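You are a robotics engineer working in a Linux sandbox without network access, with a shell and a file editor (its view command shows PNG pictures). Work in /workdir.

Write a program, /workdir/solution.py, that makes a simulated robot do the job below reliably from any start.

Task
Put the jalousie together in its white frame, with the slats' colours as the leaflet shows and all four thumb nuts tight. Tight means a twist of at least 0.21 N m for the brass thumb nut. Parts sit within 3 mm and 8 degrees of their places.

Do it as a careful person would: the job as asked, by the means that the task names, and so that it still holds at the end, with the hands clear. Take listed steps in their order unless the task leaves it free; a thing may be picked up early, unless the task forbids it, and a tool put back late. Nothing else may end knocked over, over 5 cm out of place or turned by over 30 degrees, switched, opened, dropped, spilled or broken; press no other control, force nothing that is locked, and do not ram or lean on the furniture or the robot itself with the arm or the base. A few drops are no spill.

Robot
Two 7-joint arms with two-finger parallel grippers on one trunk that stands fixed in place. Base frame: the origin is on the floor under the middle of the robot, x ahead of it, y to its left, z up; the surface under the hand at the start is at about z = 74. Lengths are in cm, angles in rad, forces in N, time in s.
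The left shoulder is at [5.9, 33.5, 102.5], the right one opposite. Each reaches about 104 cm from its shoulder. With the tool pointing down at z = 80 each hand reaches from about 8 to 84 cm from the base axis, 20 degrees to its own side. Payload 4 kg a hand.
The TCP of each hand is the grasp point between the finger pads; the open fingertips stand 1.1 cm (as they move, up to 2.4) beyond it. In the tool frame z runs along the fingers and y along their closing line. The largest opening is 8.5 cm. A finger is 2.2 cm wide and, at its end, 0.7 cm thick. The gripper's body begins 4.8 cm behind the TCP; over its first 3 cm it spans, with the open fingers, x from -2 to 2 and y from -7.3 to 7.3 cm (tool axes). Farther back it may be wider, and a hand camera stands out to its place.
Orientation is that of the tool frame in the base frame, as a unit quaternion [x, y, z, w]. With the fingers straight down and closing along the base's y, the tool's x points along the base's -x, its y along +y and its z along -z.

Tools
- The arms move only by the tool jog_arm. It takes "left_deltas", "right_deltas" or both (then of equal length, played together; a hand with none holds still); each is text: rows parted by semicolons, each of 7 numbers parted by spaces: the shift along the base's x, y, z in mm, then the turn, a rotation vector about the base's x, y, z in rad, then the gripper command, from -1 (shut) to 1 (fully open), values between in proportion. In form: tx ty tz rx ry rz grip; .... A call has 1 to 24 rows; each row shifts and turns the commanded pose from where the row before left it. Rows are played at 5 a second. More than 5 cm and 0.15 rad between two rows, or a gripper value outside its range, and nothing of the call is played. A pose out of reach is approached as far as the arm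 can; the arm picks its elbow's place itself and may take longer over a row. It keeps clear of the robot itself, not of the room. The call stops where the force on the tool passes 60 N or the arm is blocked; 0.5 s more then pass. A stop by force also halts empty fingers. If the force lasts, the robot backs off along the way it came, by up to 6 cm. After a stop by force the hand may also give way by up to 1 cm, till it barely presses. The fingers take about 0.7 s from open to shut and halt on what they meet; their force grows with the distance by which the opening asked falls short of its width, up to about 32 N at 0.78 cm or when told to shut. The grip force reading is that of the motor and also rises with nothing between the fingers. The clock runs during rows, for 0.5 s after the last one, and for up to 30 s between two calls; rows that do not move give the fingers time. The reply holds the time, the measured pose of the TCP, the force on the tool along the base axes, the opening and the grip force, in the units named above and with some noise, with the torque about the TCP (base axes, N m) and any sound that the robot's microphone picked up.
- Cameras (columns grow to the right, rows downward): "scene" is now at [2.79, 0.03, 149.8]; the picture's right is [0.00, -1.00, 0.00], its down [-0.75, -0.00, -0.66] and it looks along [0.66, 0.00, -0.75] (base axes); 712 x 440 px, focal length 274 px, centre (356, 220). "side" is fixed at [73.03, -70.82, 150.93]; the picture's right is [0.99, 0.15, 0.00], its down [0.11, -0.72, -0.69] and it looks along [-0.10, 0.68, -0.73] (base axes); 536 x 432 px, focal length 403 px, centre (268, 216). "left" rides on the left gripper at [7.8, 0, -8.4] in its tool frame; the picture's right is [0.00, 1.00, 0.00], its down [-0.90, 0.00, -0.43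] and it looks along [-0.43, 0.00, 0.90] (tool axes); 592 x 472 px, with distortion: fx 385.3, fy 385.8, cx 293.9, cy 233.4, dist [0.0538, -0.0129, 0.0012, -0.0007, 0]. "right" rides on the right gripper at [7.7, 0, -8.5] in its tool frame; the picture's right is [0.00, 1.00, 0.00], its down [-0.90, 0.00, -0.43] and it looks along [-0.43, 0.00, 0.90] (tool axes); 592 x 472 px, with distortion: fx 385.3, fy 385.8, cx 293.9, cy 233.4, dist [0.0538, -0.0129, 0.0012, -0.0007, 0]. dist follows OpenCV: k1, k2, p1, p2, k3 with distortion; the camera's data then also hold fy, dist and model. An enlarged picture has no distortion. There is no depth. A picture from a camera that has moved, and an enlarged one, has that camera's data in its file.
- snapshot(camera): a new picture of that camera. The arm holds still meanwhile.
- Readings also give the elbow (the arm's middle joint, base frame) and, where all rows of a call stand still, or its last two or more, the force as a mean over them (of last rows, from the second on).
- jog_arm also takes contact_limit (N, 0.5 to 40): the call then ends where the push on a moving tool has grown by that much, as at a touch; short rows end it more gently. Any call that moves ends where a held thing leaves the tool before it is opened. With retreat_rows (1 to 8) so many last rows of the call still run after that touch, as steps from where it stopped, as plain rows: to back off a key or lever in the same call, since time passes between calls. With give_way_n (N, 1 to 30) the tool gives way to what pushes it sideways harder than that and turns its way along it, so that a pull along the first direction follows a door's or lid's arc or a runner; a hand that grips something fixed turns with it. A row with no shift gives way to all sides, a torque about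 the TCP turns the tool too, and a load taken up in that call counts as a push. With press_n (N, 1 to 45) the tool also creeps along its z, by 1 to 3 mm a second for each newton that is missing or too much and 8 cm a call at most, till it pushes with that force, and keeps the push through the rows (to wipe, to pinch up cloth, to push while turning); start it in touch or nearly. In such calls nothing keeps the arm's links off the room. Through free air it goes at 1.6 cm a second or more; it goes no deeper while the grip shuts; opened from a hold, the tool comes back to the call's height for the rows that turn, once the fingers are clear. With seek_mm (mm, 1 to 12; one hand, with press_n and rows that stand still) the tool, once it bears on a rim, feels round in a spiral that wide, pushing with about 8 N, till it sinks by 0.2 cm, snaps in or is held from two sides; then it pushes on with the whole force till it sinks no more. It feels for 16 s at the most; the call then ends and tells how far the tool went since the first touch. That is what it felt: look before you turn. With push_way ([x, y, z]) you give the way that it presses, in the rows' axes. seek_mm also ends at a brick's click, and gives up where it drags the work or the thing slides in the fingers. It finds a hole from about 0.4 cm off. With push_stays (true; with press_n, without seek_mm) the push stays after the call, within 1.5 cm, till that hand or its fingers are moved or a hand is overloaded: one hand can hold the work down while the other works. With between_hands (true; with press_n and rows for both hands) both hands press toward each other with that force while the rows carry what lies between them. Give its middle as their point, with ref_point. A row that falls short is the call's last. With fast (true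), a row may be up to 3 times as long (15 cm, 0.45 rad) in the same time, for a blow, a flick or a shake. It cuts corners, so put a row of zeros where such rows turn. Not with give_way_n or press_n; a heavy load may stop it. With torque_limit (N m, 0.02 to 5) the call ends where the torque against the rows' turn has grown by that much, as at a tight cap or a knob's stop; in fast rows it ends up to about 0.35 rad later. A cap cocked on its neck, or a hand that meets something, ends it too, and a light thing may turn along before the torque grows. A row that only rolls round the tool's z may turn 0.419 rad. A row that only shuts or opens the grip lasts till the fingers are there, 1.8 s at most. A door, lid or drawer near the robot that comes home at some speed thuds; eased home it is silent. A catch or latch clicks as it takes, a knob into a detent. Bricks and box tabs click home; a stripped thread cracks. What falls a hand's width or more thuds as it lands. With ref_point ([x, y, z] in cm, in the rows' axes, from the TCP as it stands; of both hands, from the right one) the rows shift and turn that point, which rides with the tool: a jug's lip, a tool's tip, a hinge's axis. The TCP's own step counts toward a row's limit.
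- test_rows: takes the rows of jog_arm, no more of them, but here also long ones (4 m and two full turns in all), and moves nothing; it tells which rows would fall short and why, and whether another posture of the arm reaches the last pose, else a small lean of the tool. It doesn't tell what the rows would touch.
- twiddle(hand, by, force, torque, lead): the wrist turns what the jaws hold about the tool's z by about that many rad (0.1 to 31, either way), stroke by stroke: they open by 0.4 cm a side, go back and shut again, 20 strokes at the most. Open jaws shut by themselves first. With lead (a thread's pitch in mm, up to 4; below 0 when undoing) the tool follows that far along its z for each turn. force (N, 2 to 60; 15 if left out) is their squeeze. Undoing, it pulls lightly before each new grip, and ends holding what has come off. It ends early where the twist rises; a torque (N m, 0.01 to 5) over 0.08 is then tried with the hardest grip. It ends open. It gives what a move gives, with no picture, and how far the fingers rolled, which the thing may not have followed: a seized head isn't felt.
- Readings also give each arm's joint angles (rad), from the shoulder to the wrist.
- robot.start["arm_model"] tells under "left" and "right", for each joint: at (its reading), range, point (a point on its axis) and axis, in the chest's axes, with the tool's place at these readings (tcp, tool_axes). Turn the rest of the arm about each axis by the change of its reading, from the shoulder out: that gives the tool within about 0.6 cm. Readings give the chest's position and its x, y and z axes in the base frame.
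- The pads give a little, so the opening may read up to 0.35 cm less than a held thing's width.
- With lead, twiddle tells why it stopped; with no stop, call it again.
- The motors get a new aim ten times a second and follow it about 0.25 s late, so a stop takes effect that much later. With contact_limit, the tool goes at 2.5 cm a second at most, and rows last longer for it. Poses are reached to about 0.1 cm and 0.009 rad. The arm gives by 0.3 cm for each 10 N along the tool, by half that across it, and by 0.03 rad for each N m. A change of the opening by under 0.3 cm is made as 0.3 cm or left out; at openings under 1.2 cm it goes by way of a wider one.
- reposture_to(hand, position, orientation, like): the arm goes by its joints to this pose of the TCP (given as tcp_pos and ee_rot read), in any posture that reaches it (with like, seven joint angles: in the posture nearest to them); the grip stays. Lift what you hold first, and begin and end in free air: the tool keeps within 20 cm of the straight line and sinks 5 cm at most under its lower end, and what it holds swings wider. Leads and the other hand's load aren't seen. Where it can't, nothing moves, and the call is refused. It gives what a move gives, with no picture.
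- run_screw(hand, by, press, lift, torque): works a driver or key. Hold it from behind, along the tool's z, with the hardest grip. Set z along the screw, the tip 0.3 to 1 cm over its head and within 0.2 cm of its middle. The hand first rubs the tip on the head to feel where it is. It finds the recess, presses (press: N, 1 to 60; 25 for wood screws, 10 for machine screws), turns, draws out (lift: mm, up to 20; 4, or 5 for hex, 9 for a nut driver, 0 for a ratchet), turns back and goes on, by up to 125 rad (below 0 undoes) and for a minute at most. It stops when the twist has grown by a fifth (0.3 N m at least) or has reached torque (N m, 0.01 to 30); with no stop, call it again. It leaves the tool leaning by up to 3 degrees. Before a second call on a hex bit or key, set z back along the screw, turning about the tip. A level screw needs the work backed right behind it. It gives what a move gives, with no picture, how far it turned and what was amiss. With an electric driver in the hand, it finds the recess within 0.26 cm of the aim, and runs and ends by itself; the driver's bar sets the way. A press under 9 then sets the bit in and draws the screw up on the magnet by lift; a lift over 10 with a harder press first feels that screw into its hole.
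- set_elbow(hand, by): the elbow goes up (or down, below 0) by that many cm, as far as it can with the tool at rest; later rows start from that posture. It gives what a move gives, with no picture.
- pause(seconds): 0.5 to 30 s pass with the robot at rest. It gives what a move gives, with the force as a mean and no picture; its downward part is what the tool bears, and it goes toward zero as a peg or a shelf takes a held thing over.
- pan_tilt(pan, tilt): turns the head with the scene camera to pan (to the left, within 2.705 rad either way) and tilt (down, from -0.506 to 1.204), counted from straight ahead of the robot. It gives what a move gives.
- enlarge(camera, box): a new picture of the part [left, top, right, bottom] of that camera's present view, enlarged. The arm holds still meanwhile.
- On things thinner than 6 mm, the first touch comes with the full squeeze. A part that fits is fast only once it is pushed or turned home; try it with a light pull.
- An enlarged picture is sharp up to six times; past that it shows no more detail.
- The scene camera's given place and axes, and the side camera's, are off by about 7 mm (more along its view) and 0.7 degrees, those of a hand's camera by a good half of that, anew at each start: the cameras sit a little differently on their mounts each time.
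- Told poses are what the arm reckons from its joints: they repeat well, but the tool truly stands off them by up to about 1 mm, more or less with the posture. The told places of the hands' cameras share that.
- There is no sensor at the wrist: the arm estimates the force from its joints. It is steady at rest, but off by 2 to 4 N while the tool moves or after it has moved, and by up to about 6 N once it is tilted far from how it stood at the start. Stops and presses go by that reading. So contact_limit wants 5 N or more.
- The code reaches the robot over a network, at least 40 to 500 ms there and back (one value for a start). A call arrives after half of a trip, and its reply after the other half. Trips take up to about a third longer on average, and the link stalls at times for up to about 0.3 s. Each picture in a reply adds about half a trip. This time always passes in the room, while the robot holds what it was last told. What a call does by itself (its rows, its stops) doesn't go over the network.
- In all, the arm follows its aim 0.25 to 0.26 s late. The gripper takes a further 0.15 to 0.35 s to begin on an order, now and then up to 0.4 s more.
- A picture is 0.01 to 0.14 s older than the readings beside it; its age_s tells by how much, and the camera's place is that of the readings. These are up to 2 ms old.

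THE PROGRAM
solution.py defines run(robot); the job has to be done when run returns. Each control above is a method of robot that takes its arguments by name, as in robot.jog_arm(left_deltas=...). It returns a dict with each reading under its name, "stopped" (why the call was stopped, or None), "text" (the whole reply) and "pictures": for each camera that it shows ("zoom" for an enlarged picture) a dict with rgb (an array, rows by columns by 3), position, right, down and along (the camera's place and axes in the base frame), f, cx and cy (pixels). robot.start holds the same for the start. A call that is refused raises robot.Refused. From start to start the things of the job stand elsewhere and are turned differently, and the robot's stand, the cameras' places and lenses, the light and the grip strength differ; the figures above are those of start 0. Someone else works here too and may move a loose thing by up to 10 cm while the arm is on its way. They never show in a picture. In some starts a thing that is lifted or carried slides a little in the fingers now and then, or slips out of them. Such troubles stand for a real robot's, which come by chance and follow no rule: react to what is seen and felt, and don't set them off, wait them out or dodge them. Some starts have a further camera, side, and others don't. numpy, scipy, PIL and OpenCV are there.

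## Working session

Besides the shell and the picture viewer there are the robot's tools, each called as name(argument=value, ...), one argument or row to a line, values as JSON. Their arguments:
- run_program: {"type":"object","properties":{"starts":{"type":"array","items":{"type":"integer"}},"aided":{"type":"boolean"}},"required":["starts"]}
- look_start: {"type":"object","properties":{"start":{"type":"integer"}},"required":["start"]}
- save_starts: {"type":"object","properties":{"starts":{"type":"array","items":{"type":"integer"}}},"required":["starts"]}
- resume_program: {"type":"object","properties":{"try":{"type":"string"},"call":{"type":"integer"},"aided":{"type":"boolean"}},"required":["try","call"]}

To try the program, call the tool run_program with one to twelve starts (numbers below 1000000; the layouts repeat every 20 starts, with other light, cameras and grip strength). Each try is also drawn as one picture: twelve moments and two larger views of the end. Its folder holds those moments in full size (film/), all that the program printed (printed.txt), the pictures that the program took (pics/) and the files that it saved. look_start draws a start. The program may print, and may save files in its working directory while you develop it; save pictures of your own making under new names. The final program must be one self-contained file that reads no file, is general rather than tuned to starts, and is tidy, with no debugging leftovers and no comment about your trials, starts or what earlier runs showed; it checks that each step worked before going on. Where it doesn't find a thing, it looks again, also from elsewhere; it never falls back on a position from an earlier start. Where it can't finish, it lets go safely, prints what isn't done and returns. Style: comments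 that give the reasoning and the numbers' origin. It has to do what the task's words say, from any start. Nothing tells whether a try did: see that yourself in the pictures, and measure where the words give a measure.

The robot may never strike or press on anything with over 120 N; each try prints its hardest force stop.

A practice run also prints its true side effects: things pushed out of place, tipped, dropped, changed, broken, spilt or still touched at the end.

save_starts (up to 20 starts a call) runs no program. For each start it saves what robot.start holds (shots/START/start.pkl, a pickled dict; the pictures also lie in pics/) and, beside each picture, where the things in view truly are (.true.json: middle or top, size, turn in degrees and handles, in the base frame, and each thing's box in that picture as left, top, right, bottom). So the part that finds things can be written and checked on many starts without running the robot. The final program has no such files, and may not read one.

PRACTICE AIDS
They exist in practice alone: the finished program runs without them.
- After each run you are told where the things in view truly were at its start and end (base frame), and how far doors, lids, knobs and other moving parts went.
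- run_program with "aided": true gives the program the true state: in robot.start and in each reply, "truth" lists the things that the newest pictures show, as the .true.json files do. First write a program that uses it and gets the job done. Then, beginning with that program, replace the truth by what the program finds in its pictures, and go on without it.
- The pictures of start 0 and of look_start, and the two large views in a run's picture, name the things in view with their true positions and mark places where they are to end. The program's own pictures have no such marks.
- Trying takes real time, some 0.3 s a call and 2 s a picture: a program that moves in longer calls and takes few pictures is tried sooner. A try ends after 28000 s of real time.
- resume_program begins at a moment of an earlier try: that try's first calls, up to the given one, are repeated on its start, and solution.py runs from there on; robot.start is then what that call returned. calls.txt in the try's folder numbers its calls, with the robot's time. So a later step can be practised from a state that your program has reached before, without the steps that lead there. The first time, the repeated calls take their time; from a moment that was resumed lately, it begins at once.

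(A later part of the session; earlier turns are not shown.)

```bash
        reply = self.link.call("enlarge", camera="scene", box=[int(round(v)) for v in (*corner, *corner + size)])
        return self.view(reply["pictures"]["zoom"], "scene")

    def viewpoint(self, arm, point, distance, wish, unlike=()):
        """Cost and tool pose for a look at point, near the attitude wished and unlike the given views."""
        tools = VIEW_ATTITUDES.copy()
        cameras = tools @ arm.camera
        tools[:, :3, 3] = point - distance * cameras[:, :3, 2] - cameras[:, :3, 3]
        costs = arm.strain(tools) + np.array([apart(t, wish)[1] for t in VIEW_ATTITUDES]) / 15
        for view in unlike:     # two views fix a thing's depth if they are 25 degrees apart
            costs += np.maximum(0, 25 - angle(cameras[:, :3, 2], point - view.eye)) / 3
        solids = self.solids()
        for i in np.argsort(costs)[:np.count_nonzero(costs < 14)]:
            points = apply(tools[i], gripper(WIDE).skin)
            if self.room(points, solids) > 2.5 and points[:, 2].min() > self.table + 7.5:
                return costs[i], tools[i]
        return np.inf, None

    def look(self, arm, point, distance, wish=attitude(lean=20), unlike=()):
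        tool = self.viewpoint(arm, point, distance, wish, unlike)[1]
        if tool is None:
            raise Trouble("the %s hand can't look there" % arm.name)
        self.park(self.other(arm))
        arm.asked = WIDE        # open fingers hide the least
        self.travel(arm, tool)
        return self.snap(arm.name)

    def look_twice(self, point, distance):
        """Two views of a point by the hand that gets there best."""
        arm = min(self.arms, key=lambda a: self.viewpoint(a, point, distance, attitude(lean=20))[0]
                  - 0.03 * a.side * (point[1] - self.frame[1, 3]))
        first = self.look(arm, point, distance)
        return [first, self.look(arm, point, distance, attitude(lean=20, roll=-25 * arm.side), [first])]

    # The frame and the cameras.

    def frame_in(self, view, guess, reach):
        """The frame's pose as this one view has it, within reach cm of the guess; None if it isn't there."""
        guess = Fit([view], FRAME_OUTLINE, "white").search(grid_of(guess, reach, reach, 0.5, (-2, 0, 2)), 0.5, keep=4)[0]
        fit = Fit([view], FRAME, "white")
        found = fit.adjust(guess, (1,) * 6)
        return found if min(fit.quality(found)) > 0.65 else None

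    def find_frame(self):
        """Search all the table within the arms' reach; returns the close view and the frame's pose in it."""
        for tilt in (0.9, 1.05, 0.75):
            self.link.call("pan_tilt", pan=0, tilt=tilt)
            self.link.call("pause", seconds=0.5)
            self.overview = self.snap("scene")
            seeds = grid_of(shift(62, 0, self.table + FRAME_HEIGHT), 28, 40, 1.5, range(-32, 33, 8))
            for guess in Fit([self.overview], FRAME_OUTLINE, "white").search(seeds, 1.5, level=True, keep=6)[:3]:
                view = self.zoom(guess[:3, 3], 20)
                found = self.frame_in(view, guess, 1)
                if found is not None:
                    self.frame = guess
                    return view, found
        raise Trouble("the frame isn't to be seen")

    def calibrate(self):
        """Fix the frame's pose and the three cameras' mounts from several views of the frame."""
        scene, in_scene = self.find_frame()
        start, sightings = self.frame, []
        # Turns about all three axes show a mount's shift; a sideways move alone shows its roll.
        for arm, count in ((self.right, 5), (self.left, 3)):
            views = []
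            for y, yaw, lean, roll in ((-6, 0, 20, 0), (6, 0, 20, 0), (0, 20, 20, 35), (0, 80, 40, 0), (0, -20, 0, 0))[:count]:
                view = self.look(arm, apply(start, (-2, -arm.side * y, 0)), 27, attitude(-arm.side * yaw, lean, -arm.side * roll))
                found = self.frame_in(view, start, 3)
                if found is not None:
                    views.append((view.told, apply(inverse(view.pose) @ found, FRAME.corners[::12])))
            if len(views) < count - 1:
                raise Trouble("the %s camera doesn't see the frame" % arm.name)
            sightings.append(views)

        def unpack(x):
            return stepped(start, np.r_[x[:3], 0, 0, x[3]]), twist(x[4:].reshape(2, 6))

        def misses(x):
            frame, mounts = unpack(x)
            # A view's corners are off together by about 0.5 mm; a mount by 5 mm and 0.4 degrees.
            return np.concatenate([(apply(inverse(told @ mount) @ frame, FRAME.corners[::12]) - seen).ravel() / (0.05 * np.sqrt(len(seen)))
                                   for views, mount in zip(sightings, mounts) for told, seen in views]
                                  + [x[4:] / np.tile(np.repeat([0.5, 0.007], 3), 2)])

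        self.frame, (self.mounts["right"], self.mounts["left"]) = unpack(least_squares(misses, np.zeros(16), x_scale="jac").x)
        self.mounts["scene"] = inverse(scene.told) @ self.frame @ inverse(in_scene) @ scene.pose
        self.table = self.frame[2, 3] - FRAME_HEIGHT
        self.fixtures = BRACKETS.placed(self.frame @ shift(z=-FRAME_HEIGHT))

    def register(self, view, extra=()):
        """Correct a view's place by the frame in it: the arm is up to 1 mm off, and the frame has play."""
        fit = Fit([view], FRAME, "white", self.fixtures + self.part_solids() + list(extra))
        seen = fit.adjust(self.frame, (0.12, 0.12, 0.08, 0.15, 0.15, 0.3))
        if fit.quality(seen)[0] > 0.6:
            view.pose = self.frame @ inverse(seen) @ view.pose
        return view

    def read_leaflet(self):
        """The slats' colours from the right, off the view from above: the largest patch of just those two."""
        for y, half_width in ((12, 28), (32, 28), (-12, 28), (0, 50)):
            view = self.zoom(apply(self.frame, (20, y, 6)), half_width)
            r, g, b = np.moveaxis(view.image, -1, 0) + 4
            teal, yellow = (r < 0.75 * g) & (b > 0.7 * g), (b < 0.65 * r) & (g > 0.6 * r) & (g < r)
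            to_cm = view.scale(apply(self.frame, (20, y, 6)))
            patch = cv2.morphologyEx((teal | yellow).astype(np.uint8), cv2.MORPH_CLOSE, np.ones((int(0.3 * to_cm) + 1,) * 2))
            patch = cv2.morphologyEx(patch, cv2.MORPH_OPEN, np.ones((int(2.5 * to_cm),) * 2))
            count, labels, stats, centres = cv2.connectedComponentsWithStats(patch)
            for i in 1 + np.argsort(-stats[1:, cv2.CC_STAT_AREA]):
                row = int(centres[i, 1])
                columns = np.flatnonzero(labels[row] == i)
                behind = self.before_leaflets(view.at_height(centres[i], self.table + 4)) < -3
                if behind and len(columns) > 24:
                    shares = [teal[row - 2:row + 3, stripe].mean() for stripe in np.array_split(columns[::-1], 8)]
                    if sum(share > 0.6 for share in shares) == 4 and sum(share < 0.4 for share in shares) == 4:
                        return ["teal" if share > 0.5 else "yellow" for share in shares]
        raise Trouble("the leaflet can't be read")

    def map_table(self):
        """With the arms away, note where the table shows its plain grey."""
        self.park(*self.arms)
        self.overview = view = self.snap("scene")
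        cells = np.stack(np.meshgrid(np.arange(92), np.arange(220), indexing="ij"), -1) * self.CELL + self.MAP_FROM
        points = apply(self.frame, np.dstack([cells, np.full(cells.shape[:2], -FRAME_HEIGHT)]))
        pixels = view.project(points)[0].astype(np.float32)
        colours = np.log(cv2.remap(view.image, pixels[..., 0], pixels[..., 1], cv2.INTER_LINEAR) + 4)
        change = colours - np.median(colours[(np.abs(cells - (-13, 0)) < (3, 20)).all(-1)], axis=0)
        plain = (np.ptp(change, axis=-1) < 0.18) & (np.abs(change.mean(-1) + 0.1) < 0.4)
        self.bare = ndimage.distance_transform_edt(np.pad(ndimage.median_filter(plain, 3), 1))[1:-1, 1:-1] * self.CELL

    # The loose parts.

    def fit(self, part, views):
        twins = self.part_solids(part, part.colour) + (FRAME.placed(self.frame) if part.colour == "white" else [])
        return Fit(views, part.kind.shape, part.colour, self.solids(part), twins)

    def detect(self, part, views, seeds, reach, level=False, least=0.62):
        """The part's best pose from these seeds; None if the pictures don't bear it out."""
        fit = self.fit(part, views)
        slack = (0.3, 0.3, 0.1 if len(views) > 1 else 0.02, 0.3, 0.3, 4) if level else (0.3, 0.3, 0.3, 6, 6, 6)
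        found = np.array([fit.adjust(t, slack, level, (0.12, 0.07, 0.04)) for t in fit.search(seeds, reach, level)[:4]])
        best = found[fit.score(found[:, None], fit.maps(0.04, found[0, :3, 3])).argmax()]
        edges, colour = fit.quality(best)
        inside = min([0] + [solid.distance(apply(best, part.kind.shape.face)).min() for solid in self.part_solids(part)])
        return best if edges > least and colour > 0.5 and inside > -0.25 else None

    def blobs(self, view, part):
        """Patches of the part's colour that no known thing explains, the likeliest first.

        Each comes as points along its pixels' rays, from just over what lies behind to 4.5 cm before it.
        """
        fit = self.fit(part, [view])
        pixels = np.stack(np.meshgrid(np.arange(view.width), np.arange(view.height)), -1)
        rays = view.rays(pixels)
        depth = np.minimum(view.depths(self.solids(part)), (self.table - view.eye[2]) / np.minimum(rays[..., 2], -0.05))
        behind = view.eye + rays * depth[..., None]
        to_cm = view.focal[0] / np.median(depth)
        mask = (fit.tints[0] > 0) & (self.before_leaflets(behind) > 0.3) & (view.depths(view.blind) == FAR)
        mask &= np.abs(apply(inverse(self.frame), behind)[..., :2]).max(-1) < 56
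        mask = cv2.morphologyEx(mask.astype(np.uint8), cv2.MORPH_OPEN, np.ones((int(0.35 * to_cm) + 1,) * 2))
        count, labels, stats, centres = cv2.connectedComponentsWithStats(mask)
        areas = stats[:, cv2.CC_STAT_AREA] / to_cm ** 2
        whole = part.kind.shape.area.sum() / 4      # a convex body's mean outline
        found = []
        for i in sorted(np.flatnonzero(areas[1:] > part.kind.least) + 1, key=lambda i: abs(np.log(areas[i] / whole))):
            rows, columns = np.nonzero(labels == i)
            # A thing's middle is most likely near the middle of its patch.
            order = np.argsort(np.hypot(columns - centres[i, 0], rows - centres[i, 1]))
            some = order[(np.linspace(0, 0.95, 24) ** 2 * len(order)).astype(int)]
            ways, ground = unit(rays[rows[some], columns[some]]), behind[rows[some], columns[some]]
            found.append(np.vstack([ground - d * ways for d in ((1.2, 0.5, 2.0) if part.kind is NUT else (2.0, 0.6, 3.2, 4.5))]))
        return found

    def examine(self, part, places):
        """Look closely where the part's middle may be, and fit it in any orientation."""
        try:
            views = self.look_twice(np.median(places, axis=0), part.kind.viewing)
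        except Trouble:
            return False
        seeds = np.array([pose(place) for place in places]) @ part.kind.turns[:, None]
        part.pose = self.detect(part, views, seeds, part.kind.reach)
        part.sure = part.pose is not None
        return part.sure

    def lookouts(self, part):
        """Views to search in: the scene camera's, then a hand's from above, first where it was last."""
        places = [apply(self.frame, (-4, y, -2)) for y in (0, 28, -30)]
        if part.last_place is not None:
            places.sort(key=lambda place: np.linalg.norm(place - part.last_place))
            places.insert(0, part.last_place)
        for place in places:
            self.park(*self.arms)
            yield self.zoom(place, 22)
        for place in places:
            yield self.look(self.left if place[1] > self.frame[1, 3] else self.right, place, 33)

    def locate(self, part):
        """Make sure of the part's pose, searching for it if need be."""
        if part.sure:
            return
        if part.pose is not None:
            near = part.pose[:3, 3] + part.kind.reach * np.array(list(itertools.product((0, -1, 1), repeat=3)))
            part.lose()
            if self.examine(part, near):
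                return
        for view in self.lookouts(part):
            for places in self.blobs(view, part)[:2]:
                if self.examine(part, places):
                    return
        raise Trouble("a %s %s isn't to be found" % (part.colour if part.kind is SLAT else "loose", part.kind.name))

    def find_stock(self, parts, height, fixture):
        """Find parts that wait side by side, pointing away from the robot, and place their fixture."""
        self.park(*self.arms)
        kind, middles = parts[0].kind, []
        scene = self.zoom(apply(self.frame, (-3, 0, -2)), 52)
        level = pose((*self.frame[:2, 3], self.table + height), self.frame[:3, :3])
        for part in parts[::4]:
            seeds = grid_of(level, 14, 48, 0.7, (-12, -6, 0, 6, 12))
            middles.append(self.fit(part, [scene]).search(seeds, 0.7, level=True, keep=8)[0])
        middle = pose(np.mean([t[:3, 3] for t in middles], axis=0), middles[0][:3, :3])
        views = self.look_twice(middle[:3, 3], kind.viewing + 2)
        for part in parts:
            part.pose = self.detect(part, views, grid_of(middle, 2.5, 18, 0.4, (-3, 0, 3)), 0.4, level=True, least=0.5)
            part.sure = part.pose is not None
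        found = [part.pose for part in parts if part.sure]
        if found:
            self.fixtures += fixture.placed(pose((*np.mean(found, axis=0)[:2, 3], self.table), found[0][:3, :3]))

    def spot_nuts(self):
        """Rough poses of the loose nuts from the scene camera; anyone may have moved them since the last look."""
        self.park(*self.arms)
        missing = [nut for nut in self.nuts if not nut.fitted]
        for nut in missing:
            nut.lose()
        for y in (-30, 0, 28):
            if not missing:
                break
            view = self.zoom(apply(self.frame, (-4, y, -3)), 21)
            for places in self.blobs(view, missing[0])[:7]:
                while missing:      # nuts that touch make one patch
                    seeds = np.array([pose(place) for place in places]) @ NUT.turns[::2, None]
                    missing[0].pose = self.detect(missing[0], [view], seeds, 0.5)
                    if missing[0].pose is None:
                        break
                    missing.pop(0)
E
cat > src/f_job.py <<'E'


# --------------------------------------------------------------------------------- handling

def tool_for(arm, t):
    """The tool pose that puts the held part at t."""
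    return t @ inverse(arm.grasp)


class Handler(Finder):
    """Takes parts, changes the grip on them, and lowers them into their places."""

    def close_on(self, arm, part, plan):
        """Come in over the part, have a last look, and shut the jaws on it."""
        hold = plan.grip.tool @ plan.skew
        expected = part.pose = part.pose @ plan.flip
        arm.asked = plan.grip.opening
        self.travel(arm, expected @ hold @ back(HOVER))
        found = self.detect(part, [self.snap(arm.name)], grid_of(expected, 0.9, 0.9, 0.3, (0, -6, 6)), 0.3, level=True, least=0.5)
        if found is None:
            part.lose()
            raise Trouble("the %s isn't where it was" % part.kind.name)
        part.pose = part.nearest_flip(found, expected)
        if apart(part.pose, expected)[0] > 0.6 or apart(part.pose, expected)[1] > 8:
            part.sure = False
            raise Trouble("the %s has moved" % part.kind.name)
        part.sure = False
        target = part.pose @ hold
        arm.move(target @ back(2))
        arm.settle(target @ back(2))
        if arm.feel(target, pace=0.35) > 0.25:
            raise Trouble("the fingers met something beside the %s" % part.kind.name)
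        arm.jaws(0)
        if not -0.45 < arm.gap - plan.grip.width < 0.45:
            part.lose()
            raise Trouble("the jaws missed the %s" % part.kind.name)
        # The jaws centre the part and square it to their faces; the rest stays as it lay.
        grasp, tips = inverse(arm.pose) @ part.pose, shift(z=fingertip(arm.gap) - 0.5)
        across = grasp[:3, :3] @ plan.grip.tool[:3, 1]
        grasp = tips @ twist(np.r_[0, 0, 0, np.cross(across, (0, 1, 0))]) @ inverse(tips) @ grasp
        grasp[1, 3] = 0
        arm.held, arm.grasp, arm.width, part.pose = part, grasp, arm.gap, None

    def lift(self, arm):
        """Draw the held part up between its neighbours, in the plane of the jaws, until it is free."""
        across, solids = arm.aim[:3, 1], self.solids()
        way = unit(UP - across * across[2])
        for height in (1.2, 1.7, 2.2, 3, 4, 5, 6.5):
            above = moved(arm.aim, height * way)
            if self.room(apply(above @ arm.grasp, arm.held.kind.shape.skin), solids) > 0.9:
                break
        if arm.feel(above, limit=20, pace=0.5) > 0.5:
            arm.jaws(arm.width + 1.2) if arm.let_go() else None
            raise Trouble("the part is stuck")

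    def take(self, part, plan):
        self.park(self.other(plan.arm))
        self.close_on(plan.arm, part, plan)
        self.lift(plan.arm)

    def release(self, arm, more=1.2):
        part = arm.let_go()
        arm.jaws(arm.width + more)
        arm.move(arm.aim @ back(2), pace=0.7)
        arm.move(arm.aim @ back(HOVER - 3))
        return part

    def set_down(self, arm, rest):
        """Lower the held part until the table bears it, and let go."""
        self.travel(arm, moved(tool_for(arm, rest), 1.3 * UP))
        short = arm.feel(moved(tool_for(arm, rest), -0.15 * UP), limit=6)
        part = self.release(arm)
        # A slat stands as it was put; a nut or a batten may have been put down on a tilt, to fall flat.
        part.sure = part.kind is SLAT and short < 0.5
        if part.sure:
            part.pose = pose((*part.pose[:2, 3], rest[2, 3]), rest[:3, :3])

    def rests(self, part, spots):
        """Goals on the spots: upright, or tilted so little that the part falls upright."""
        if part.kind is NUT:
            # A nut stands on its collar up to a tilt of 38 degrees. One that is upside down is too far
            # round for a single grip, and first goes on its side.
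            tilts = ((0, 0), (18, 2), (-18, 2)) + (((90, 9), (-90, 9)) if part.pose is not None and part.pose[2, 2] < -0.4 else ())
            ways = [(turn("z", yaw) @ turn("y", tilt), cost) for yaw in range(0, 360, 30) for tilt, cost in tilts]
        else:
            # A batten on its narrow side tips over from 20 degrees on.
            tilts = ((0, 0),) + (((45, 5), (-45, 5)) if part.kind is BATTEN else ())
            ways = [(turn("z", yaw) @ turn("x", tilt), cost) for yaw in (0, 180) for tilt, cost in tilts]
        return [Goal(cost + 0.3 * rank, [moved(spot @ way, (self.table - apply(spot @ way, part.kind.shape.corners)[:, 2].min()) * UP)])
                for rank, spot in enumerate(spots) for way, cost in ways]

    def hand_over(self, slat, spots):
        """Take a lying slat by its edges and pass it to the other hand, which takes its faces."""
        for spot, giver in itertools.product(spots, sorted(self.arms, key=lambda a: -a.side * slat.pose[1, 3])):
            # Both hands lean 45 degrees to their own sides, with the slat between them over the spot.
            station = pose((*spot[:2, 3] + 1.0 * self.frame[:2, 0], self.table + 6), self.frame[:3, :3]) @ turn("x", 45 * giver.side)
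            first = self.plan(slat, slat.pose, [Goal(0, [station @ flip]) for flip in BAR_FLIPS], EDGE_GRIPS, [giver])
            if first:
                hand = gripper(first.grip.opening).placed(first.goal.poses[0] @ first.grip.tool)
                onward = (self.rests(slat, spots), FACE_GRIPS, [self.other(giver)])
                if self.plan(slat, station, *onward, hand):
                    break
        else:
            return None
        self.take(slat, first)
        self.travel(giver, tool_for(giver, first.goal.poses[0]))
        self.gauge(giver)
        slat.pose = giver.pose @ giver.grasp
        second = self.plan(slat, slat.pose, *onward, gripper(first.grip.opening).placed(giver.pose))
        if not second:
            raise Trouble("the other hand can't take the slat")
        self.close_on(second.arm, slat, second)
        giver.held = None
        giver.jaws(first.grip.opening)
        giver.move(giver.aim @ back(HOVER), pace=1.5)
        self.park(giver)
        return second

    def fetch(self, part, goals, grips, arms):
        """Get the part into a hand that can bring it to a goal, by way of the table if need be."""
        for _ in range(4):
            self.locate(part)
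            plan = self.plan(part, part.pose, goals, grips, arms)
            if plan:
                self.take(part, plan)
                return plan
            halfway = (part.pose[:3, 3] + goals[0].poses[0][:3, 3]) / 2
            spots = list(itertools.islice((t for t in itertools.islice(self.spots(part, halfway), 14)
                                           if self.plan(part, t, goals, grips, arms)), 2))
            if not spots:
                raise Trouble("there is no free spot to change the grip on the " + part.kind.name)
            loose = {"slat": FACE_GRIPS, "batten": BATTEN_GRIPS + SIDE_GRIPS, "nut": ANY_NUT_GRIPS}[part.kind.name]
            plan = self.plan(part, part.pose, self.rests(part, spots), loose, self.arms)
            if plan:
                self.take(part, plan)
            elif part.kind is SLAT:
                plan = self.hand_over(part, spots)
            if not plan:
                part.sure = False
                raise Trouble("the %s lies where no grip fits" % part.kind.name)
            self.set_down(plan.arm, plan.goal.poses[0])
        raise Trouble("the %s doesn't come to lie right" % part.kind.name)

    def gauge(self, arm):
        """Measure the held part against the frame. It may have slid, though only along the jaws' faces."""
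        part, tool = arm.held, arm.pose
        guess = tool @ arm.grasp
        views = [self.snap(arm.name)]
        if part.kind is not NUT:    # the hand's camera sees one end of a bar only; the hand hides a nut from the head
            views.append(self.zoom(guess[:3, 3], part.kind.shape.corners.max() + 6))
        fit = self.fit(part, [self.register(view, part.kind.shape.placed(guess)) for view in views])
        flat = np.abs(arm.grasp[1, :3]) < 0.5
        slack = np.r_[np.where(flat, 0.2, 0.08), np.where(flat, 0.4, 2.0)]
        slides = np.array([[tool @ shift(x, 0, z + 1.5) @ turn("y", a) @ back(1.5) @ arm.grasp for x in np.arange(-1.2, 1.3, 0.3)
                            for z in np.arange(-0.3, 1.3, 0.3)] for a in np.arange(-21, 22, 3)])
        found = np.array([fit.adjust(t, slack) for t in (guess, *fit.search(slides, 0.3, keep=6)[:2])])
        scores = fit.score(found[:, None], fit.maps(0.04, guess[:3, 3]))[:, 0]
        best = found[0 if scores[0] > scores.max() - 0.03 else scores.argmax()]
        if fit.quality(best)[0] < 0.5:
            raise Trouble("the %s can't be made out in the hand" % part.kind.name)
        arm.grasp = inverse(tool) @ part.nearest_flip(best, guess)

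    def lower_in(self, arm, goal, way, depth, enough, offsets):
        """Lower the held part along way to goal, depth cm past first contact; enough cm show that it is in."""
        def tool(at, offset=0):
            return tool_for(arm, moved(goal, (at - depth) * way + offset))

        self.travel(arm, tool(-1.8))
        for attempt, offset in enumerate(offsets):
            if attempt % 3 == 0:
                self.gauge(arm)
                if arm.strain(tool(depth)) > 8 or self.room(apply(tool(depth), gripper(round(arm.width, 1)).skin), self.solids()) <= 0:
                    raise Trouble("the %s has slid too far in the fingers" % arm.held.kind.name)
            offset = self.frame[:3, :3] @ (*offset, 0)
            arm.settle(tool(-0.5, offset))
            if depth - arm.feel(tool(depth, offset)) > enough:
                return
            arm.move(tool(-0.9, offset), pace=1.0)
        raise Trouble("the %s doesn't go in" % arm.held.kind.name)

    def check_seat(self, arm, part, seat):
        """Measure a bar that has been let go over its seat; tells by how much its worst corner is off."""
        views = [self.snap(arm.name), self.zoom(seat[:3, 3], part.kind.shape.corners.max() + 8)]
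        part.pose = None
        views = [self.register(view, part.kind.shape.placed(seat)) for view in views]
        seeds = np.array([[seat @ shift(z=z) @ turn("y", a) for z in np.arange(0, 3.1, 0.3)] for a in np.arange(-12, 13, 2)])
        found = self.detect(part, views, seeds, 0.3, least=0.55)
        part.sure = found is not None
        part.pose = part.nearest_flip(found, seat) if part.sure else seat
        if not part.sure:
            raise Trouble("the %s isn't to be seen in its place" % part.kind.name)
        return np.linalg.norm(apply(part.pose, part.kind.shape.corners) - apply(seat, part.kind.shape.corners), axis=1).max()

    def push_home(self, arm, part, seat):
        """Press a bar that hangs in its guides down with the shut fingertips, toward its higher end."""
        top, half = part.kind.shape.corners[:, 2].max(), part.kind.shape.corners[:, 0].max()
        local = inverse(seat) @ part.pose
        along = np.clip(local[2, 0] * 30, -0.6, 0.6) * half
        tips = Grip(None, 0, 0, 0)
        tools = np.array([[seat @ shift(along, 0.2, top) @ attitude(yaw, lean, roll) @ back(fingertip(0) + 0.3)]
                          for yaw in (0, 180) for lean in (15, 30, 45) for roll in (0, 12, -12)])
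        best = self.cheapest(arm, tools, np.zeros(len(tools)), tips, self.solids(part), 30)[1]
        if best is None:
            raise Trouble("the %s can't be pushed home" % part.kind.name)
        arm.asked = 0
        above = moved(tools[best, 0], seat[:3, 2] * (local[2, 3] + along * local[2, 0] + 1.5))
        self.travel(arm, above)
        arm.feel(moved(tools[best, 0], -0.4 * seat[:3, 2]), limit=10, pace=0.3)
        arm.move(above, above @ back(4))

    def stand_down(self):
        """Put down whatever is held, and take both arms away."""
        for arm in self.arms:
            if arm.held:
                part = arm.held
                try:
                    self.lift(arm)
                    spots = list(itertools.islice(self.spots(part, arm.pose[:3, 3]), 3))
                    rests = np.array([goal.poses for goal in self.rests(part, spots)]
                                     + [[moved(spot @ turn("x", 90), 0.9 * UP - spot[2, 3] * UP + self.table * UP) @ flip]
                                        for spot in spots for flip in part.kind.flips if part.kind is SLAT and arm.width > 2])
                    best = self.cheapest(arm, tool_for(arm, rests), np.zeros(len(rests)), Grip(None, arm.width, arm.width + 1.2, 0), self.solids(), 30)[1] if spots else None
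                    if best is not None:
                        self.set_down(arm, rests[best, 0])
                except Trouble as why:
                    print("while putting a part aside:", why)
                if arm.held:
                    arm.feel(moved(arm.pose, (self.table + 2 - arm.pose[2, 3]) * UP), pace=0.3)
                    self.release(arm)
                part.sure = False
            elif arm.asked < arm.gap - 0.1:
                arm.jaws(arm.gap + 1.2)
            if arm.pose[2, 3] < self.table + 12:
                arm.play(trace([arm.aim, arm.aim @ back(4)], 1.0))
            self.park(arm)


# ---------------------------------------------------------------------------------- the job

TIGHT = 0.32        # N m: the task's 0.21, and twice the error of a twist measured against the open hand
PITCH = 0.125       # the studs' thread
NUT_SEAT = 1.9      # a tight nut's middle over the frame: the batten and half of itself
NUT_START = 0.6     # a nut drops this far over a stud before the thread bites


class Job(Handler):
    """The leaflet's steps. Each can be run again after a trouble, from wherever the parts then are."""

    def __init__(self, robot):
        super().__init__(robot)
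        self.colours = None

    def get_ready(self):
        for arm in self.arms:
            arm.move(pose(arm.home[:3, 3], arm.aim[:3, :3]))
            arm.swing_to(arm.home)
        self.calibrate()
        self.map_table()
        self.colours = self.read_leaflet()
        for part in self.slats + self.battens:
            part.lose()
        self.find_stock(self.battens, ON_TRAY, TRAY)
        self.find_stock(self.slats, IN_RACK, RACK)
        self.spot_nuts()

    def next_part(self, parts, place):
        """Go on with one that went astray, else take the nearest; one that keeps failing waits."""
        part = min((part for part in parts if not part.fitted), key=lambda part: (
            part.failures // 3, part.sure, 0 if part.pose is None else np.linalg.norm(part.pose[:3, 3] - place)))
        part.failures += 1
        return part

    def fit_bar(self, part, seat, put_in):
        """Bring a slat or batten to its seat, unless it already hangs in its guides, and see it home."""
        self.locate(part)
        corners = apply(inverse(seat) @ part.nearest_flip(part.pose, seat), part.kind.shape.corners) - part.kind.shape.corners
        guided = np.abs(corners[:, 1]).max() < 0.3 and np.abs(corners[:, 0].mean()) < 0.25 and corners[:, 2].max() < (3.5 if part.kind is SLAT else 1.8)
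        arm = self.right if guided else put_in()
        if guided:
            self.look(arm, seat[:3, 3], 22)
        for _ in range(3):
            if self.check_seat(arm, part, seat) < 0.25:     # the task allows 3 mm
                part.fitted = True
                return
            if np.abs((inverse(seat) @ part.pose)[:2, 3]).max() > 0.3 or (part.kind is BATTEN and apply(part.pose, part.kind.shape.corners)[:, 2].max() > seat[2, 3] + 2.6):
                break
            self.push_home(arm, part, seat)
        raise Trouble("the %s isn't home" % part.kind.name)

    def fit_slat(self, index):
        mouth = self.frame @ shift(y=SLOT_MOUTHS[index]) @ turn("x", SLOT_LEAN)
        slat = self.next_part([slat for slat in self.slats if slat.colour == self.colours[index]], mouth[:3, 3])

        def put_in():
            # 1.5 cm in, the slot guides the slat and its weight takes it home. Only the right hand can lean
            # the slots' way. The aim is a little to the right: from there the slanted push slides it in.
            goal = mouth @ shift(z=2 - 1.5)
            arm = self.fetch(slat, [Goal(0, [goal])], SLOT_GRIPS, [self.right]).arm
            self.lower_in(arm, goal, -mouth[:3, 2], 1.7, 1.3, [(0, -0.03), (0, -0.11), (0, 0.05), (0.12, -0.05), (-0.12, -0.05), (0, -0.18)])
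            self.release(arm, 0.65)
            return arm

        self.fit_bar(slat, mouth @ shift(z=-2.39), put_in)

    def fit_batten(self, side):
        seat = self.frame @ shift(side * STUD_X, 0, 0.5) @ turn("z", 90)
        batten = self.next_part(self.battens, seat[:3, 3])

        def put_in():
            # Where the far studs are out of an upright hand's reach, the batten comes rolled toward the robot.
            # It then goes only 6 mm onto them, as its holes allow, and falls level when it is let go.
            depths = {0: 1.6, 4: 1.0, 8: 0.6, 11: 0.55}
            goals = [Goal(roll / 3, [self.frame @ shift(side * STUD_X, 0, STUD_TOP - depth + 0.3) @ turn("y", -roll)
                                     @ turn("z", yaw) @ shift(z=0.2)]) for roll, depth in depths.items() for yaw in (90, -90)]
            plan = self.fetch(batten, goals, BATTEN_GRIPS, self.arms)
            goal = plan.goal.poses[0]
            depth = self.frame[2, 3] + STUD_TOP + 0.5 - goal[2, 3]
            self.lower_in(plan.arm, goal, -UP, depth, 0.38, [(0, 0), (0.1, 0), (-0.1, 0), (0, 0), (0, 0.1), (0, -0.1)])
            self.release(plan.arm)
            return plan.arm

        self.fit_bar(batten, seat, put_in)

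    def fit_nut(self, x, y):
        stud = self.frame @ shift(x * STUD_X, y * STUD_Y, STUD_TOP)
        self.spot_nuts()
        nut = self.next_part([nut for nut in self.nuts if nut.pose is not None and not nut.fitted] or self.nuts, stud[:3, 3])
        self.locate(nut)

        def strokes(t, yaws):
            """The wrist turns 120 degrees at a time where it has the room, else 60."""
            return [Goal((120 - size) / 40, [t @ turn("z", yaw - share * size) for share in (0, 0.5, 1)])
                    for size in (120, 60) for yaw in yaws]

        local = inverse(stud) @ nut.pose
        if np.hypot(*local[:2, 3]) < 0.3 and local[2, 3] < 0.6 and local[2, 2] > 0.98:     # on the stud already
            plan = self.plan(nut, nut.pose, strokes(nut.pose, range(0, 360, 60)), WRENCH_GRIPS, self.arms)
            if not plan:
                raise Trouble("no grip fits the nut on its stud")
            plan = plan._replace(flip=inverse(nut.pose) @ plan.goal.poses[0], skew=np.eye(4))
            self.park(self.other(plan.arm))
            self.close_on(plan.arm, nut, plan)
        else:
            plan = self.fetch(nut, strokes(stud @ shift(z=0.9 - NUT_START), range(0, 360, 15)), WRENCH_GRIPS, self.arms)
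            around = [(0, 0)] + [(r * np.cos(a), r * np.sin(a)) for r in (0.13, 0.25) for a in np.arange(4) * np.pi / 2 + 6 * r]
            self.lower_in(plan.arm, plan.goal.poses[0] @ shift(z=-0.1), -UP, NUT_START + 0.1, 0.35, around)
        self.screw(plan.arm, round(apart(plan.goal.poses[0], plan.goal.poses[2])[1]))
        self.park(*self.arms)
        seat = self.frame @ shift(x * STUD_X, y * STUD_Y, NUT_SEAT)
        nut.pose, nut.sure = None, False
        view = self.register(self.zoom(seat[:3, 3] - 5 * y * self.frame[:3, 1], 15), NUT.shape.placed(seat))
        fit = self.fit(nut, [view])
        seeds = np.array([[seat @ shift(z=z) @ turn("z", spin) for z in np.arange(-0.2, 1.3, 0.1)] for spin in range(0, 60, 4)])
        scores = fit.score(seeds, fit.maps(0.08, seat[:3, 3]))
        found = fit.adjust(seeds.reshape(-1, 4, 4)[scores.argmax()], (0.03, 0.03, 0.2, 0.5, 0.5, 5), reaches=(0.12, 0.07))
        nut.pose = found
        if apart(found, seat)[0] > 0.25 or fit.quality(found)[0] < 0.5:
            raise Trouble("the nut isn't down on the batten")
        nut.fitted = nut.sure = True

    def screw(self, arm, stroke):
        """Run the gripped nut down its stud, stroke by stroke, and pull it tight."""
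        nut, tool = arm.let_go(), arm.aim
        axis, nut.sure = pose(nut.pose[:3, 3] + tool[:3, 3] - arm.pose[:3, 3]), False
        hold, opening = inverse(axis) @ tool, 3.7       # 4 mm clear of the corners
        travel = max(0, axis[2, 3] - self.frame[2, 3] - NUT_SEAT)
        turned = 0

        def at(degrees):
            return axis @ shift(z=-min(travel, (turned + degrees) / 360 * PITCH)) @ turn("z", -degrees) @ hold

        def arc(start, end, pace):
            return [at(a) for a in np.linspace(start, end, 1 + max(1, int(np.ceil(abs(end - start) / pace))))[1:]]

        def now():
            return -Rotation.from_matrix(arm.pose[:3, :3] @ tool[:3, :3].T).as_rotvec(degrees=True)[2]

        def twist_felt():
            arm.play([arm.aim] * 3)
            lever = (arm.pose[:3, 3] - axis[:3, 3]) / 100
            return arm.reading("torque")[2] + np.cross(lever, arm.reading("ft_force"))[2]

        def close():
            # 2 mm under the flats is the lightest sure grip. Its jaws give way at about half a newton
            # metre, which spares the thread when a stroke runs into the seat.
            arm.jaws(2.3)
            if not 2.38 < arm.gap < 3.0:
                raise Trouble("the nut has left its stud")

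        while turned < 360 * (travel / PITCH + 2.5):
            reached = 0
            for _ in range(6):
                gentle = reached > 0
                arrived = arm.play(arc(reached, min(reached + 12, stroke + 12) if gentle else stroke, 1.5 if gentle else 7.5),
                                   torque_limit=0.4 if gentle else 0.25)
                if arrived and arm.gap < arm.width + 0.08 and not gentle:
                    reached = stroke
                    break
                # The reading drifts, so the twist is what goes when the jaws open.
                reached, gripped = max(now(), 0.1), twist_felt()
                arm.jaws(opening)
                held = gripped - twist_felt()
                if held > TIGHT:
                    arm.move(arm.aim @ back(4), pace=1.0)
                    return
                if held < 0.12 and gentle:
                    break
                close()
            # Go back by whole sixths, to meet the next pair of flats.
            sixths = 60 * np.floor((reached + 13) / 60)
            arm.asked = opening
            if sixths and not arm.play([arm.aim] + arc(reached, reached - sixths, 7.5)):
                raise Trouble("the wrist can't swing back")
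            turned += sixths
            close()
            if reached - sixths > 0.2:
                arm.play(arc(reached - sixths, 0, 7.5))
        raise Trouble("the nut turns without getting tight")

    def steps(self):
        yield "finding the kit", self.get_ready
        for index in range(8):
            yield "slat %d" % (index + 1), functools.partial(self.fit_slat, index)
        for x, depth in ((1, "far"), (-1, "near")):
            yield "the %s batten" % depth, functools.partial(self.fit_batten, x)
        for (x, depth), (y, side) in itertools.product(((1, "far"), (-1, "near")), ((1, "left"), (-1, "right"))):
            yield "the %s %s nut" % (depth, side), functools.partial(self.fit_nut, x, y)

    def attempt(self, name, action):
        for _ in range(8):
            try:
                action()
                return True
            except (Trouble, self.link.robot.Refused) as why:
                print("%s: %s" % (name, why))
            try:
                if self.frame is not None:
                    self.stand_down()
                    self.map_table()
            except (Trouble, self.link.robot.Refused) as why:
                print("while making room:", why)
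        return False


def run(robot):
    job = Job(robot)
    steps = list(job.steps())
    while steps and job.attempt(*steps[0]):
        steps.pop(0)
    if job.frame is not None:
        job.attempt("taking the hands away", job.stand_down)
    print("Not done: " + ", ".join(name for name, _ in steps) if steps else "The jalousie is together.")
E
cat > dev/wrap.py <<'E'


# ======================================================================== dev wrapper
import pickle, time, sys, traceback, os
np.set_printoptions(precision=2, suppress=True, linewidth=200)
LOG=open('log.txt','w'); J=None; NPIC=[0]; FITS=[]; NCALL=[0]
def L(*a):
    print('%6.1f'%(J.link.last['time_s'] if J else 0),*a,file=LOG,flush=True)
def sh(t): return 'None' if t is None else '%s%s'%(t[:3,3].round(2),Rotation.from_matrix(t[:3,:3]).as_euler('xyz',degrees=True).round(1))
def truth(kind,t):
    T=[x for x in (J.link.last.get('truth') or []) if kind in x['name']]
    if not T or t is None: return ''
    x=min(T,key=lambda x:np.linalg.norm(x['centre']-t[:3,3])); return 'TRUE %s yaw %s tilt %s err %s'%(x['centre'],x['yaw'],x['tilt'],t[:3,3]-x['centre'])
def after(cls,name,fn):
    old=getattr(cls,name)
    def new(self,*a,**k):
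        t0=time.process_time(); r=old(self,*a,**k); fn(self,r,time.process_time()-t0,*a,**k); return r
    setattr(cls,name,new)
def _call(s,r,dt,control,**k):
    NCALL[0]+=1
    if control in('snapshot','enlarge'): NPIC[0]+=1
    if r.get('stopped'): L('  STOP',r['stopped'][:110])
    extra=[l for l in r['text'].split('\n') if 'sound' in l.lower() or 'heard' in l.lower()]
    if extra: L('  SOUND',extra)
after(Link,'call',_call)
after(View,'__init__',lambda s,r,dt,*a,**k:setattr(s,'n',NPIC[0]))
LASTQ=[None]
def _q(s,r,dt,t):
    LASTQ[0]=(len(FITS),[v.n for v in s.views],np.round(r,2).tolist())
    FITS.append(dict(views=[(v.n,v.pose.copy()) for v in s.views],shape=[k for k in('FRAME','SLAT_SHAPE','BATTEN_SHAPE','NUT_SHAPE') if globals()[k] is s.shape][0],t=t,q=r))
after(Fit,'quality',_q)
after(Finder,'detect',lambda s,r,dt,part,*a,**k:L('  detect',part.kind.name,sh(r),LASTQ[0],'%.1fs'%dt,truth(part.kind.name,r)))
after(Finder,'frame_in',lambda s,r,dt,*a:L('  frame_in',sh(r),LASTQ[0]))
after(Finder,'register',lambda s,r,dt,v,*a:L('  register',step(s.frame,FITS[-1]['t'])*[1,1,1,57.3,57.3,57.3],LASTQ[0]))
after(Finder,'calibrate',lambda s,r,dt:L('CAL',sh(s.frame),{k:sh(m) for k,m in s.mounts.items()},truth('frame',s.frame)))
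after(Finder,'read_leaflet',lambda s,r,dt:L('LEAFLET',r))
after(Finder,'blobs',lambda s,r,dt,v,p:L('  blobs',p.kind.name,v.n,[np.median(b,axis=0).round(0).tolist() for b in r[:8]]))
def _plan(s,r,dt,part,start,*a,**k):
    L('  plan',part.kind.name,start[:3,3].round(1),'%.1fs'%dt,r and '%s cost %.1f w %.1f grip %s skew %.0f goal %s'%(r.arm.name,r.cost,r.grip.width,sh(r.grip.tool@DOWN),apart(r.skew,np.eye(4))[1],sh(r.goal.poses[0])))
after(Bench,'plan',_plan)
def _feel(s,r,dt,t,**k): L('  feel',s.name,'short %.2f'%r,'err',step(t,s.pose)*[1,1,1,57.3,57.3,57.3],'F',s.reading('ft_force'),'q',s.reading('joint angles').round(1),truth(s.held.kind.name,s.pose@s.grasp) if s.held else '')
after(Arm,'feel',_feel)
after(Arm,'can_follow',lambda s,r,dt,p:r or L('  CANNOT FOLLOW',s.name,sh(s.aim),sh(p[-1]),s.reading('joint angles')))
after(Arm,'swing_to',lambda s,r,dt,t:np.allclose(t,s.home) or L('  SWING',s.name,sh(t),s.reading('joint angles')))
after(Handler,'close_on',lambda s,r,dt,arm,part,plan:L('  held',arm.name,'gap',arm.gap,arm.reading('gripper_force'),truth(part.kind.name,arm.pose@arm.grasp)))
after(Handler,'check_seat',lambda s,r,dt,*a:L('  seat off %.2f'%r))
_g=Handler.gauge
def gauge(s,arm):
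    b=arm.pose@arm.grasp; _g(s,arm); a=arm.pose@arm.grasp; L('  gauge',step(b,a)*[1,1,1,57.3,57.3,57.3],LASTQ[0],truth(arm.held.kind.name,a))
Handler.gauge=gauge
_pl=Arm.play
def play(s,poses,**k):
    r=_pl(s,poses,**k)
    if 'torque_limit' in k: L('  stroke',len(poses),r,'T',s.reading('torque'),'F',s.reading('ft_force'),'gap',s.gap,s.reading('gripper_force'),truth('nut',s.pose)[:46])
    elif len(poses)==3 and all(p is poses[0] for p in poses): L('  still T',s.reading('torque'),'F',s.reading('ft_force'),'gap',s.gap)
    elif not r and not k: L('  NOT ARRIVED',s.name,sh(s.pose),sh(poses[-1]),s.reading('joint angles'))
    return r
Arm.play=play
def dump(name):
    st={k:v for k,v in J.__dict__.items() if k not in('link','left','right','arms')}
    arms=[{k:v for k,v in a.__dict__.items() if k!='link'} for a in J.arms]
    def enc(o):
        if isinstance(o,Part): return dict(o.__dict__,kind=o.kind.name,_t='Part')
        if isinstance(o,Solid): return dict(o.__dict__,_t='Solid')
        if isinstance(o,View): return dict(o.__dict__,cache={},blind=[],image=o.image.astype(np.uint8),_t='View')
        if isinstance(o,list): return [enc(x) for x in o]
        if isinstance(o,dict): return {k:enc(v) for k,v in o.items()}
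        return o
    pickle.dump(enc(dict(st=st,arms=arms,call=NCALL[0],last={k:v for k,v in J.link.last.items() if k not in('pictures','arm_model')})),open(name+'.pkl','wb'))
def restore(robot,path):
    def dec(o):
        if isinstance(o,list): return [dec(x) for x in o]
        if isinstance(o,dict) and '_t' in o:
            x=object.__new__(globals()[o.pop('_t')]); x.__dict__.update(o)
            if isinstance(x,Part): x.kind={'slat':SLAT,'batten':BATTEN,'nut':NUT}[x.kind]
            if isinstance(x,View): x.image=x.image.astype(np.float32)
            return x
        if isinstance(o,dict): return {k:dec(v) for k,v in o.items()}
        return o
    d=dec(pickle.load(open(path,'rb'))); j=object.__new__(Job); j.__dict__.update(d['st']); j.link=Link(robot); j.link.last={**d['last'],**robot.start}
    j.arms=[]
    for a in d['arms']: x=object.__new__(Arm); x.__dict__.update(a); x.link=j.link; j.arms.append(x)
    j.left,j.right=j.arms; NCALL[0]=d['call']; return j
def run(robot):
    global J
    J=restore(robot,RESUME) if RESUME else Job(robot)
    steps=list(J.steps()); todo=list(range(FIRST,len(steps))) if ONLY is None else ONLY; ok=True
    try:
        if HOOK: HOOK(J,steps)
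        for i in todo:
            name,action=steps[i]; dump('s%02d'%i); L('STEP',i,name,'call',NCALL[0])
            def act():
                try: action()
                except Trouble as e: L('TROUBLE',e); raise
            if not J.attempt(name,act): ok=False; print('FAILED',name); break
        dump('end'); L('END call',NCALL[0]); J.attempt('away',J.stand_down)
    except Exception: L(traceback.format_exc()); print(traceback.format_exc()[-900:]); ok=False
    pickle.dump(FITS,open('fits.pkl','wb')); print('done' if ok else 'NOT DONE','t',J.link.last['time_s'],'pics',NPIC[0])
RESUME=None; FIRST=0; ONLY=None; HOOK=None
E
cat > build.sh <<'E'
#!/bin/bash
# usage: build.sh            -> plain program ; build.sh 'python lines' -> with the dev wrapper
cd /workdir; cat src/[a-f]_*.py > solution.py
if [ $# -gt 0 ]; then cat dev/wrap.py >> solution.py; echo "$1" >> solution.py; fi
python3 -c "import ast;ast.parse(open('/workdir/solution.py').read())" && wc -l solution.py
E
chmod +x build.sh; ./build.sh 'ONLY=[0,1,2]; _a=Job.attempt
def once(s,n,a):
    a(); return True
Job.attempt=once'; python3 -c "import solution"; python3 -m pyflakes solution.py 2>/dev/null | head
```

```text
1744 solution.py
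```

run_program(
  starts=[1],
  aided=true,
)

```text
start 1: the program ran to its end; ended at 71 s after 43 calls; force stops 0; side effects: none; picture: runs/011_start1/film.png
truly, at the start (base frame, cm): jalousie slat middle [65.5, 32.7, 76.8], turned -90.0 degrees; jalousie slat middle [65.5, 21.9, 76.8], turned -90.0 degrees; jalousie slat middle [65.5, 30.0, 76.8], turned -90.0 degrees; jalousie slat middle [65.5, 19.2, 76.8], turned -90.0 degrees; jalousie slat middle [65.5, 27.2, 76.8], turned -90.0 degrees; jalousie slat middle [65.5, 16.4, 76.8], turned -90.0 degrees; jalousie slat middle [65.5, 24.6, 76.8], turned -90.0 degrees; jalousie slat middle [65.5, 13.8, 76.8], turned -90.0 degrees; cover batten middle [62.2, -27.0, 76.3], turned 0.0 degrees; cover batten middle [62.2, -32.8, 76.3], turned 0.0 degrees; brass thumb nut middle [48.4, -37.4, 74.9], turned -176.0 degrees; brass thumb nut middle [46.5, -46.4, 74.9], turned 152.0 degrees; brass thumb nut middle [60.0, -47.4, 74.9], turned 87.0 degrees; brass thumb nut middle [62.7, -40.2, 75.7], turned 25.0 degrees; jalousie frame middle [64.0, -5.5, 77.3], turned -90.0 degrees; jalousie leaflet middle [86.9, 15.7, 87.3], turned -90.0 degrees
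truly, at the end (base frame, cm): jalousie slat middle [65.5, 32.7, 76.8], turned -90.0 degrees; jalousie slat middle [65.5, 21.9, 76.8], turned -90.0 degrees; jalousie slat middle [65.5, 30.0, 76.8], turned -90.0 degrees; jalousie slat middle [65.5, 19.2, 76.8], turned -90.0 degrees; jalousie slat middle [65.5, 27.2, 76.8], turned -90.0 degrees; jalousie slat middle [65.5, 16.4, 76.8], turned -90.0 degrees; jalousie slat middle [65.5, 24.6, 76.8], turned -90.0 degrees; jalousie slat middle [65.5, 13.8, 76.8], turned -90.0 degrees; cover batten middle [62.2, -27.0, 76.3], turned 0.0 degrees; cover batten middle [62.2, -32.8, 76.3], turned 0.0 degrees; brass thumb nut middle [48.4, -37.4, 74.9], turned -176.0 degrees; brass thumb nut middle [46.5, -46.4, 74.9], turned 152.0 degrees; brass thumb nut middle [60.0, -47.4, 74.9], turned 87.0 degrees; brass thumb nut middle [62.7, -40.2, 75.7], turned 25.0 degrees; trigger stick middle [53.0, -67.3, 80.7], turned -90.0 degrees; lever rest middle [53.0, -62.2, 78.3], turned -90.0 degrees
Traceback (most recent call last):
  File "solution.py", line 1736, in run
    if not J.attempt(name,act): ok=False; print('FAILED',name); break
           ~~~~~~~~~^^^^^^^^^^
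  File "solution.py", line 1743, in once
    a(); return True
    ~^^
  File "solution.py", line 1734, in act
    try: action()
         ~~~~~~^^
  File "solution.py", line 1448, in get_ready
    self.colours = self.read_leaflet()
                   ~~~~~~~~~~~~~~~~~^^
  File "solution.py", line 1658, in new
    t0=time.process_time(); r=old(self,*a,**k); fn(self,r,time.process_time()-t0,*a,**k); return r
                              ~~~^^^^^^^^^^^^^
  File "solution.py", line 1060, in read_leaflet
    raise Trouble("the leaflet can't be read")
<run_path>.Trouble: the leaflet can't be read

NOT DONE t 69.5 pics 15
```

```bash
cd /workdir; wc -l src/*.py dev/wrap.py; head -24 runs/011_start1/log.txt | cut -c1-330; ls runs/011_start1/pics | grep png | tr '\n' ' '
```

```text
  242 src/a_geom.py
  251 src/b_vision.py
  271 src/c_arm.py
  153 src/d_bench.py
  272 src/e_find.py
  452 src/f_job.py
   99 dev/wrap.py
 1740 total
   0.0 STEP 0 finding the kit call 0
  24.9   frame_in [64.38 -5.32 78.32][ 0.4 -0.2  0.1] (0, [2], [0.97, 0.89])
  30.9   frame_in [63.44 -5.31 77.77][ 0.5  0.  -0. ] (1, [3], [0.96, 0.83])
  33.4   frame_in [63.47 -5.25 77.74][-0.1  0.1 -0.1] (2, [4], [0.95, 0.84])
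  36.5   frame_in [63.27 -5.21 78.01][ 0.2 -0.1  0.1] (3, [5], [0.98, 0.8])
  40.2   frame_in [63.65 -5.9  77.72][-0.1  0.5 -0. ] (4, [6], [0.95, 0.81])
  45.0   frame_in [63.5  -5.1  77.88][ 0.3 -0.4 -0. ] (5, [7], [0.89, 0.79])
  55.2   frame_in [64.21 -5.2  77.97][ 0.4 -0.  -0.1] (6, [8], [0.89, 0.87])
  58.2   frame_in [64.24 -5.2  78.09][ 0.9  0.  -0.1] (7, [9], [0.95, 0.86])
  61.4   frame_in [64.29 -5.45 77.88][ 0.4 -0.4 -0. ] (8, [10], [0.84, 0.83])
  61.4 CAL [63.95 -5.53 78.24][ 0.  0. -0.] {'scene': '[-0.46  0.14 -0.18][-0.2  0.4 -0.1]', 'left': '[ 0.09  0.24 -0.18][-0.1  0.5 -0. ]', 'right': '[ 0.16 -0.42 -0.52][0.1 0.2 0.1]'} TRUE [64.0, -5.5, 77.3] yaw -90.0 tilt 0 err [-0.05 -0.03  0.94]
  69.5 TROUBLE the leaflet can't be read
  69.5 Traceback (most recent call last):
  File "solution.py", line 1736, in run
    if not J.attempt(name,act): ok=False; print('FAILED',name); break
           ~~~~~~~~~^^^^^^^^^^
  File "solution.py", line 1743, in once
    a(); return True
    ~^^
  File "solution.py", line 1734, in act
    try: action()
         ~~~~~~^^
  File "solution.py", line 1448, in get_ready
    self.colours = self.read_leaflet()
000_left.png 000_right.png 000_scene.png 000_side.png 009_scene.png 010_zoom.png 014_right.png 017_right.png 021_right.png 024_right.png 028_right.png 035_left.png 039_left.png 042_left.png 048_scene.png 049_zoom.png 050_zoom.png 051_zoom.png 052_zoom.png 
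```

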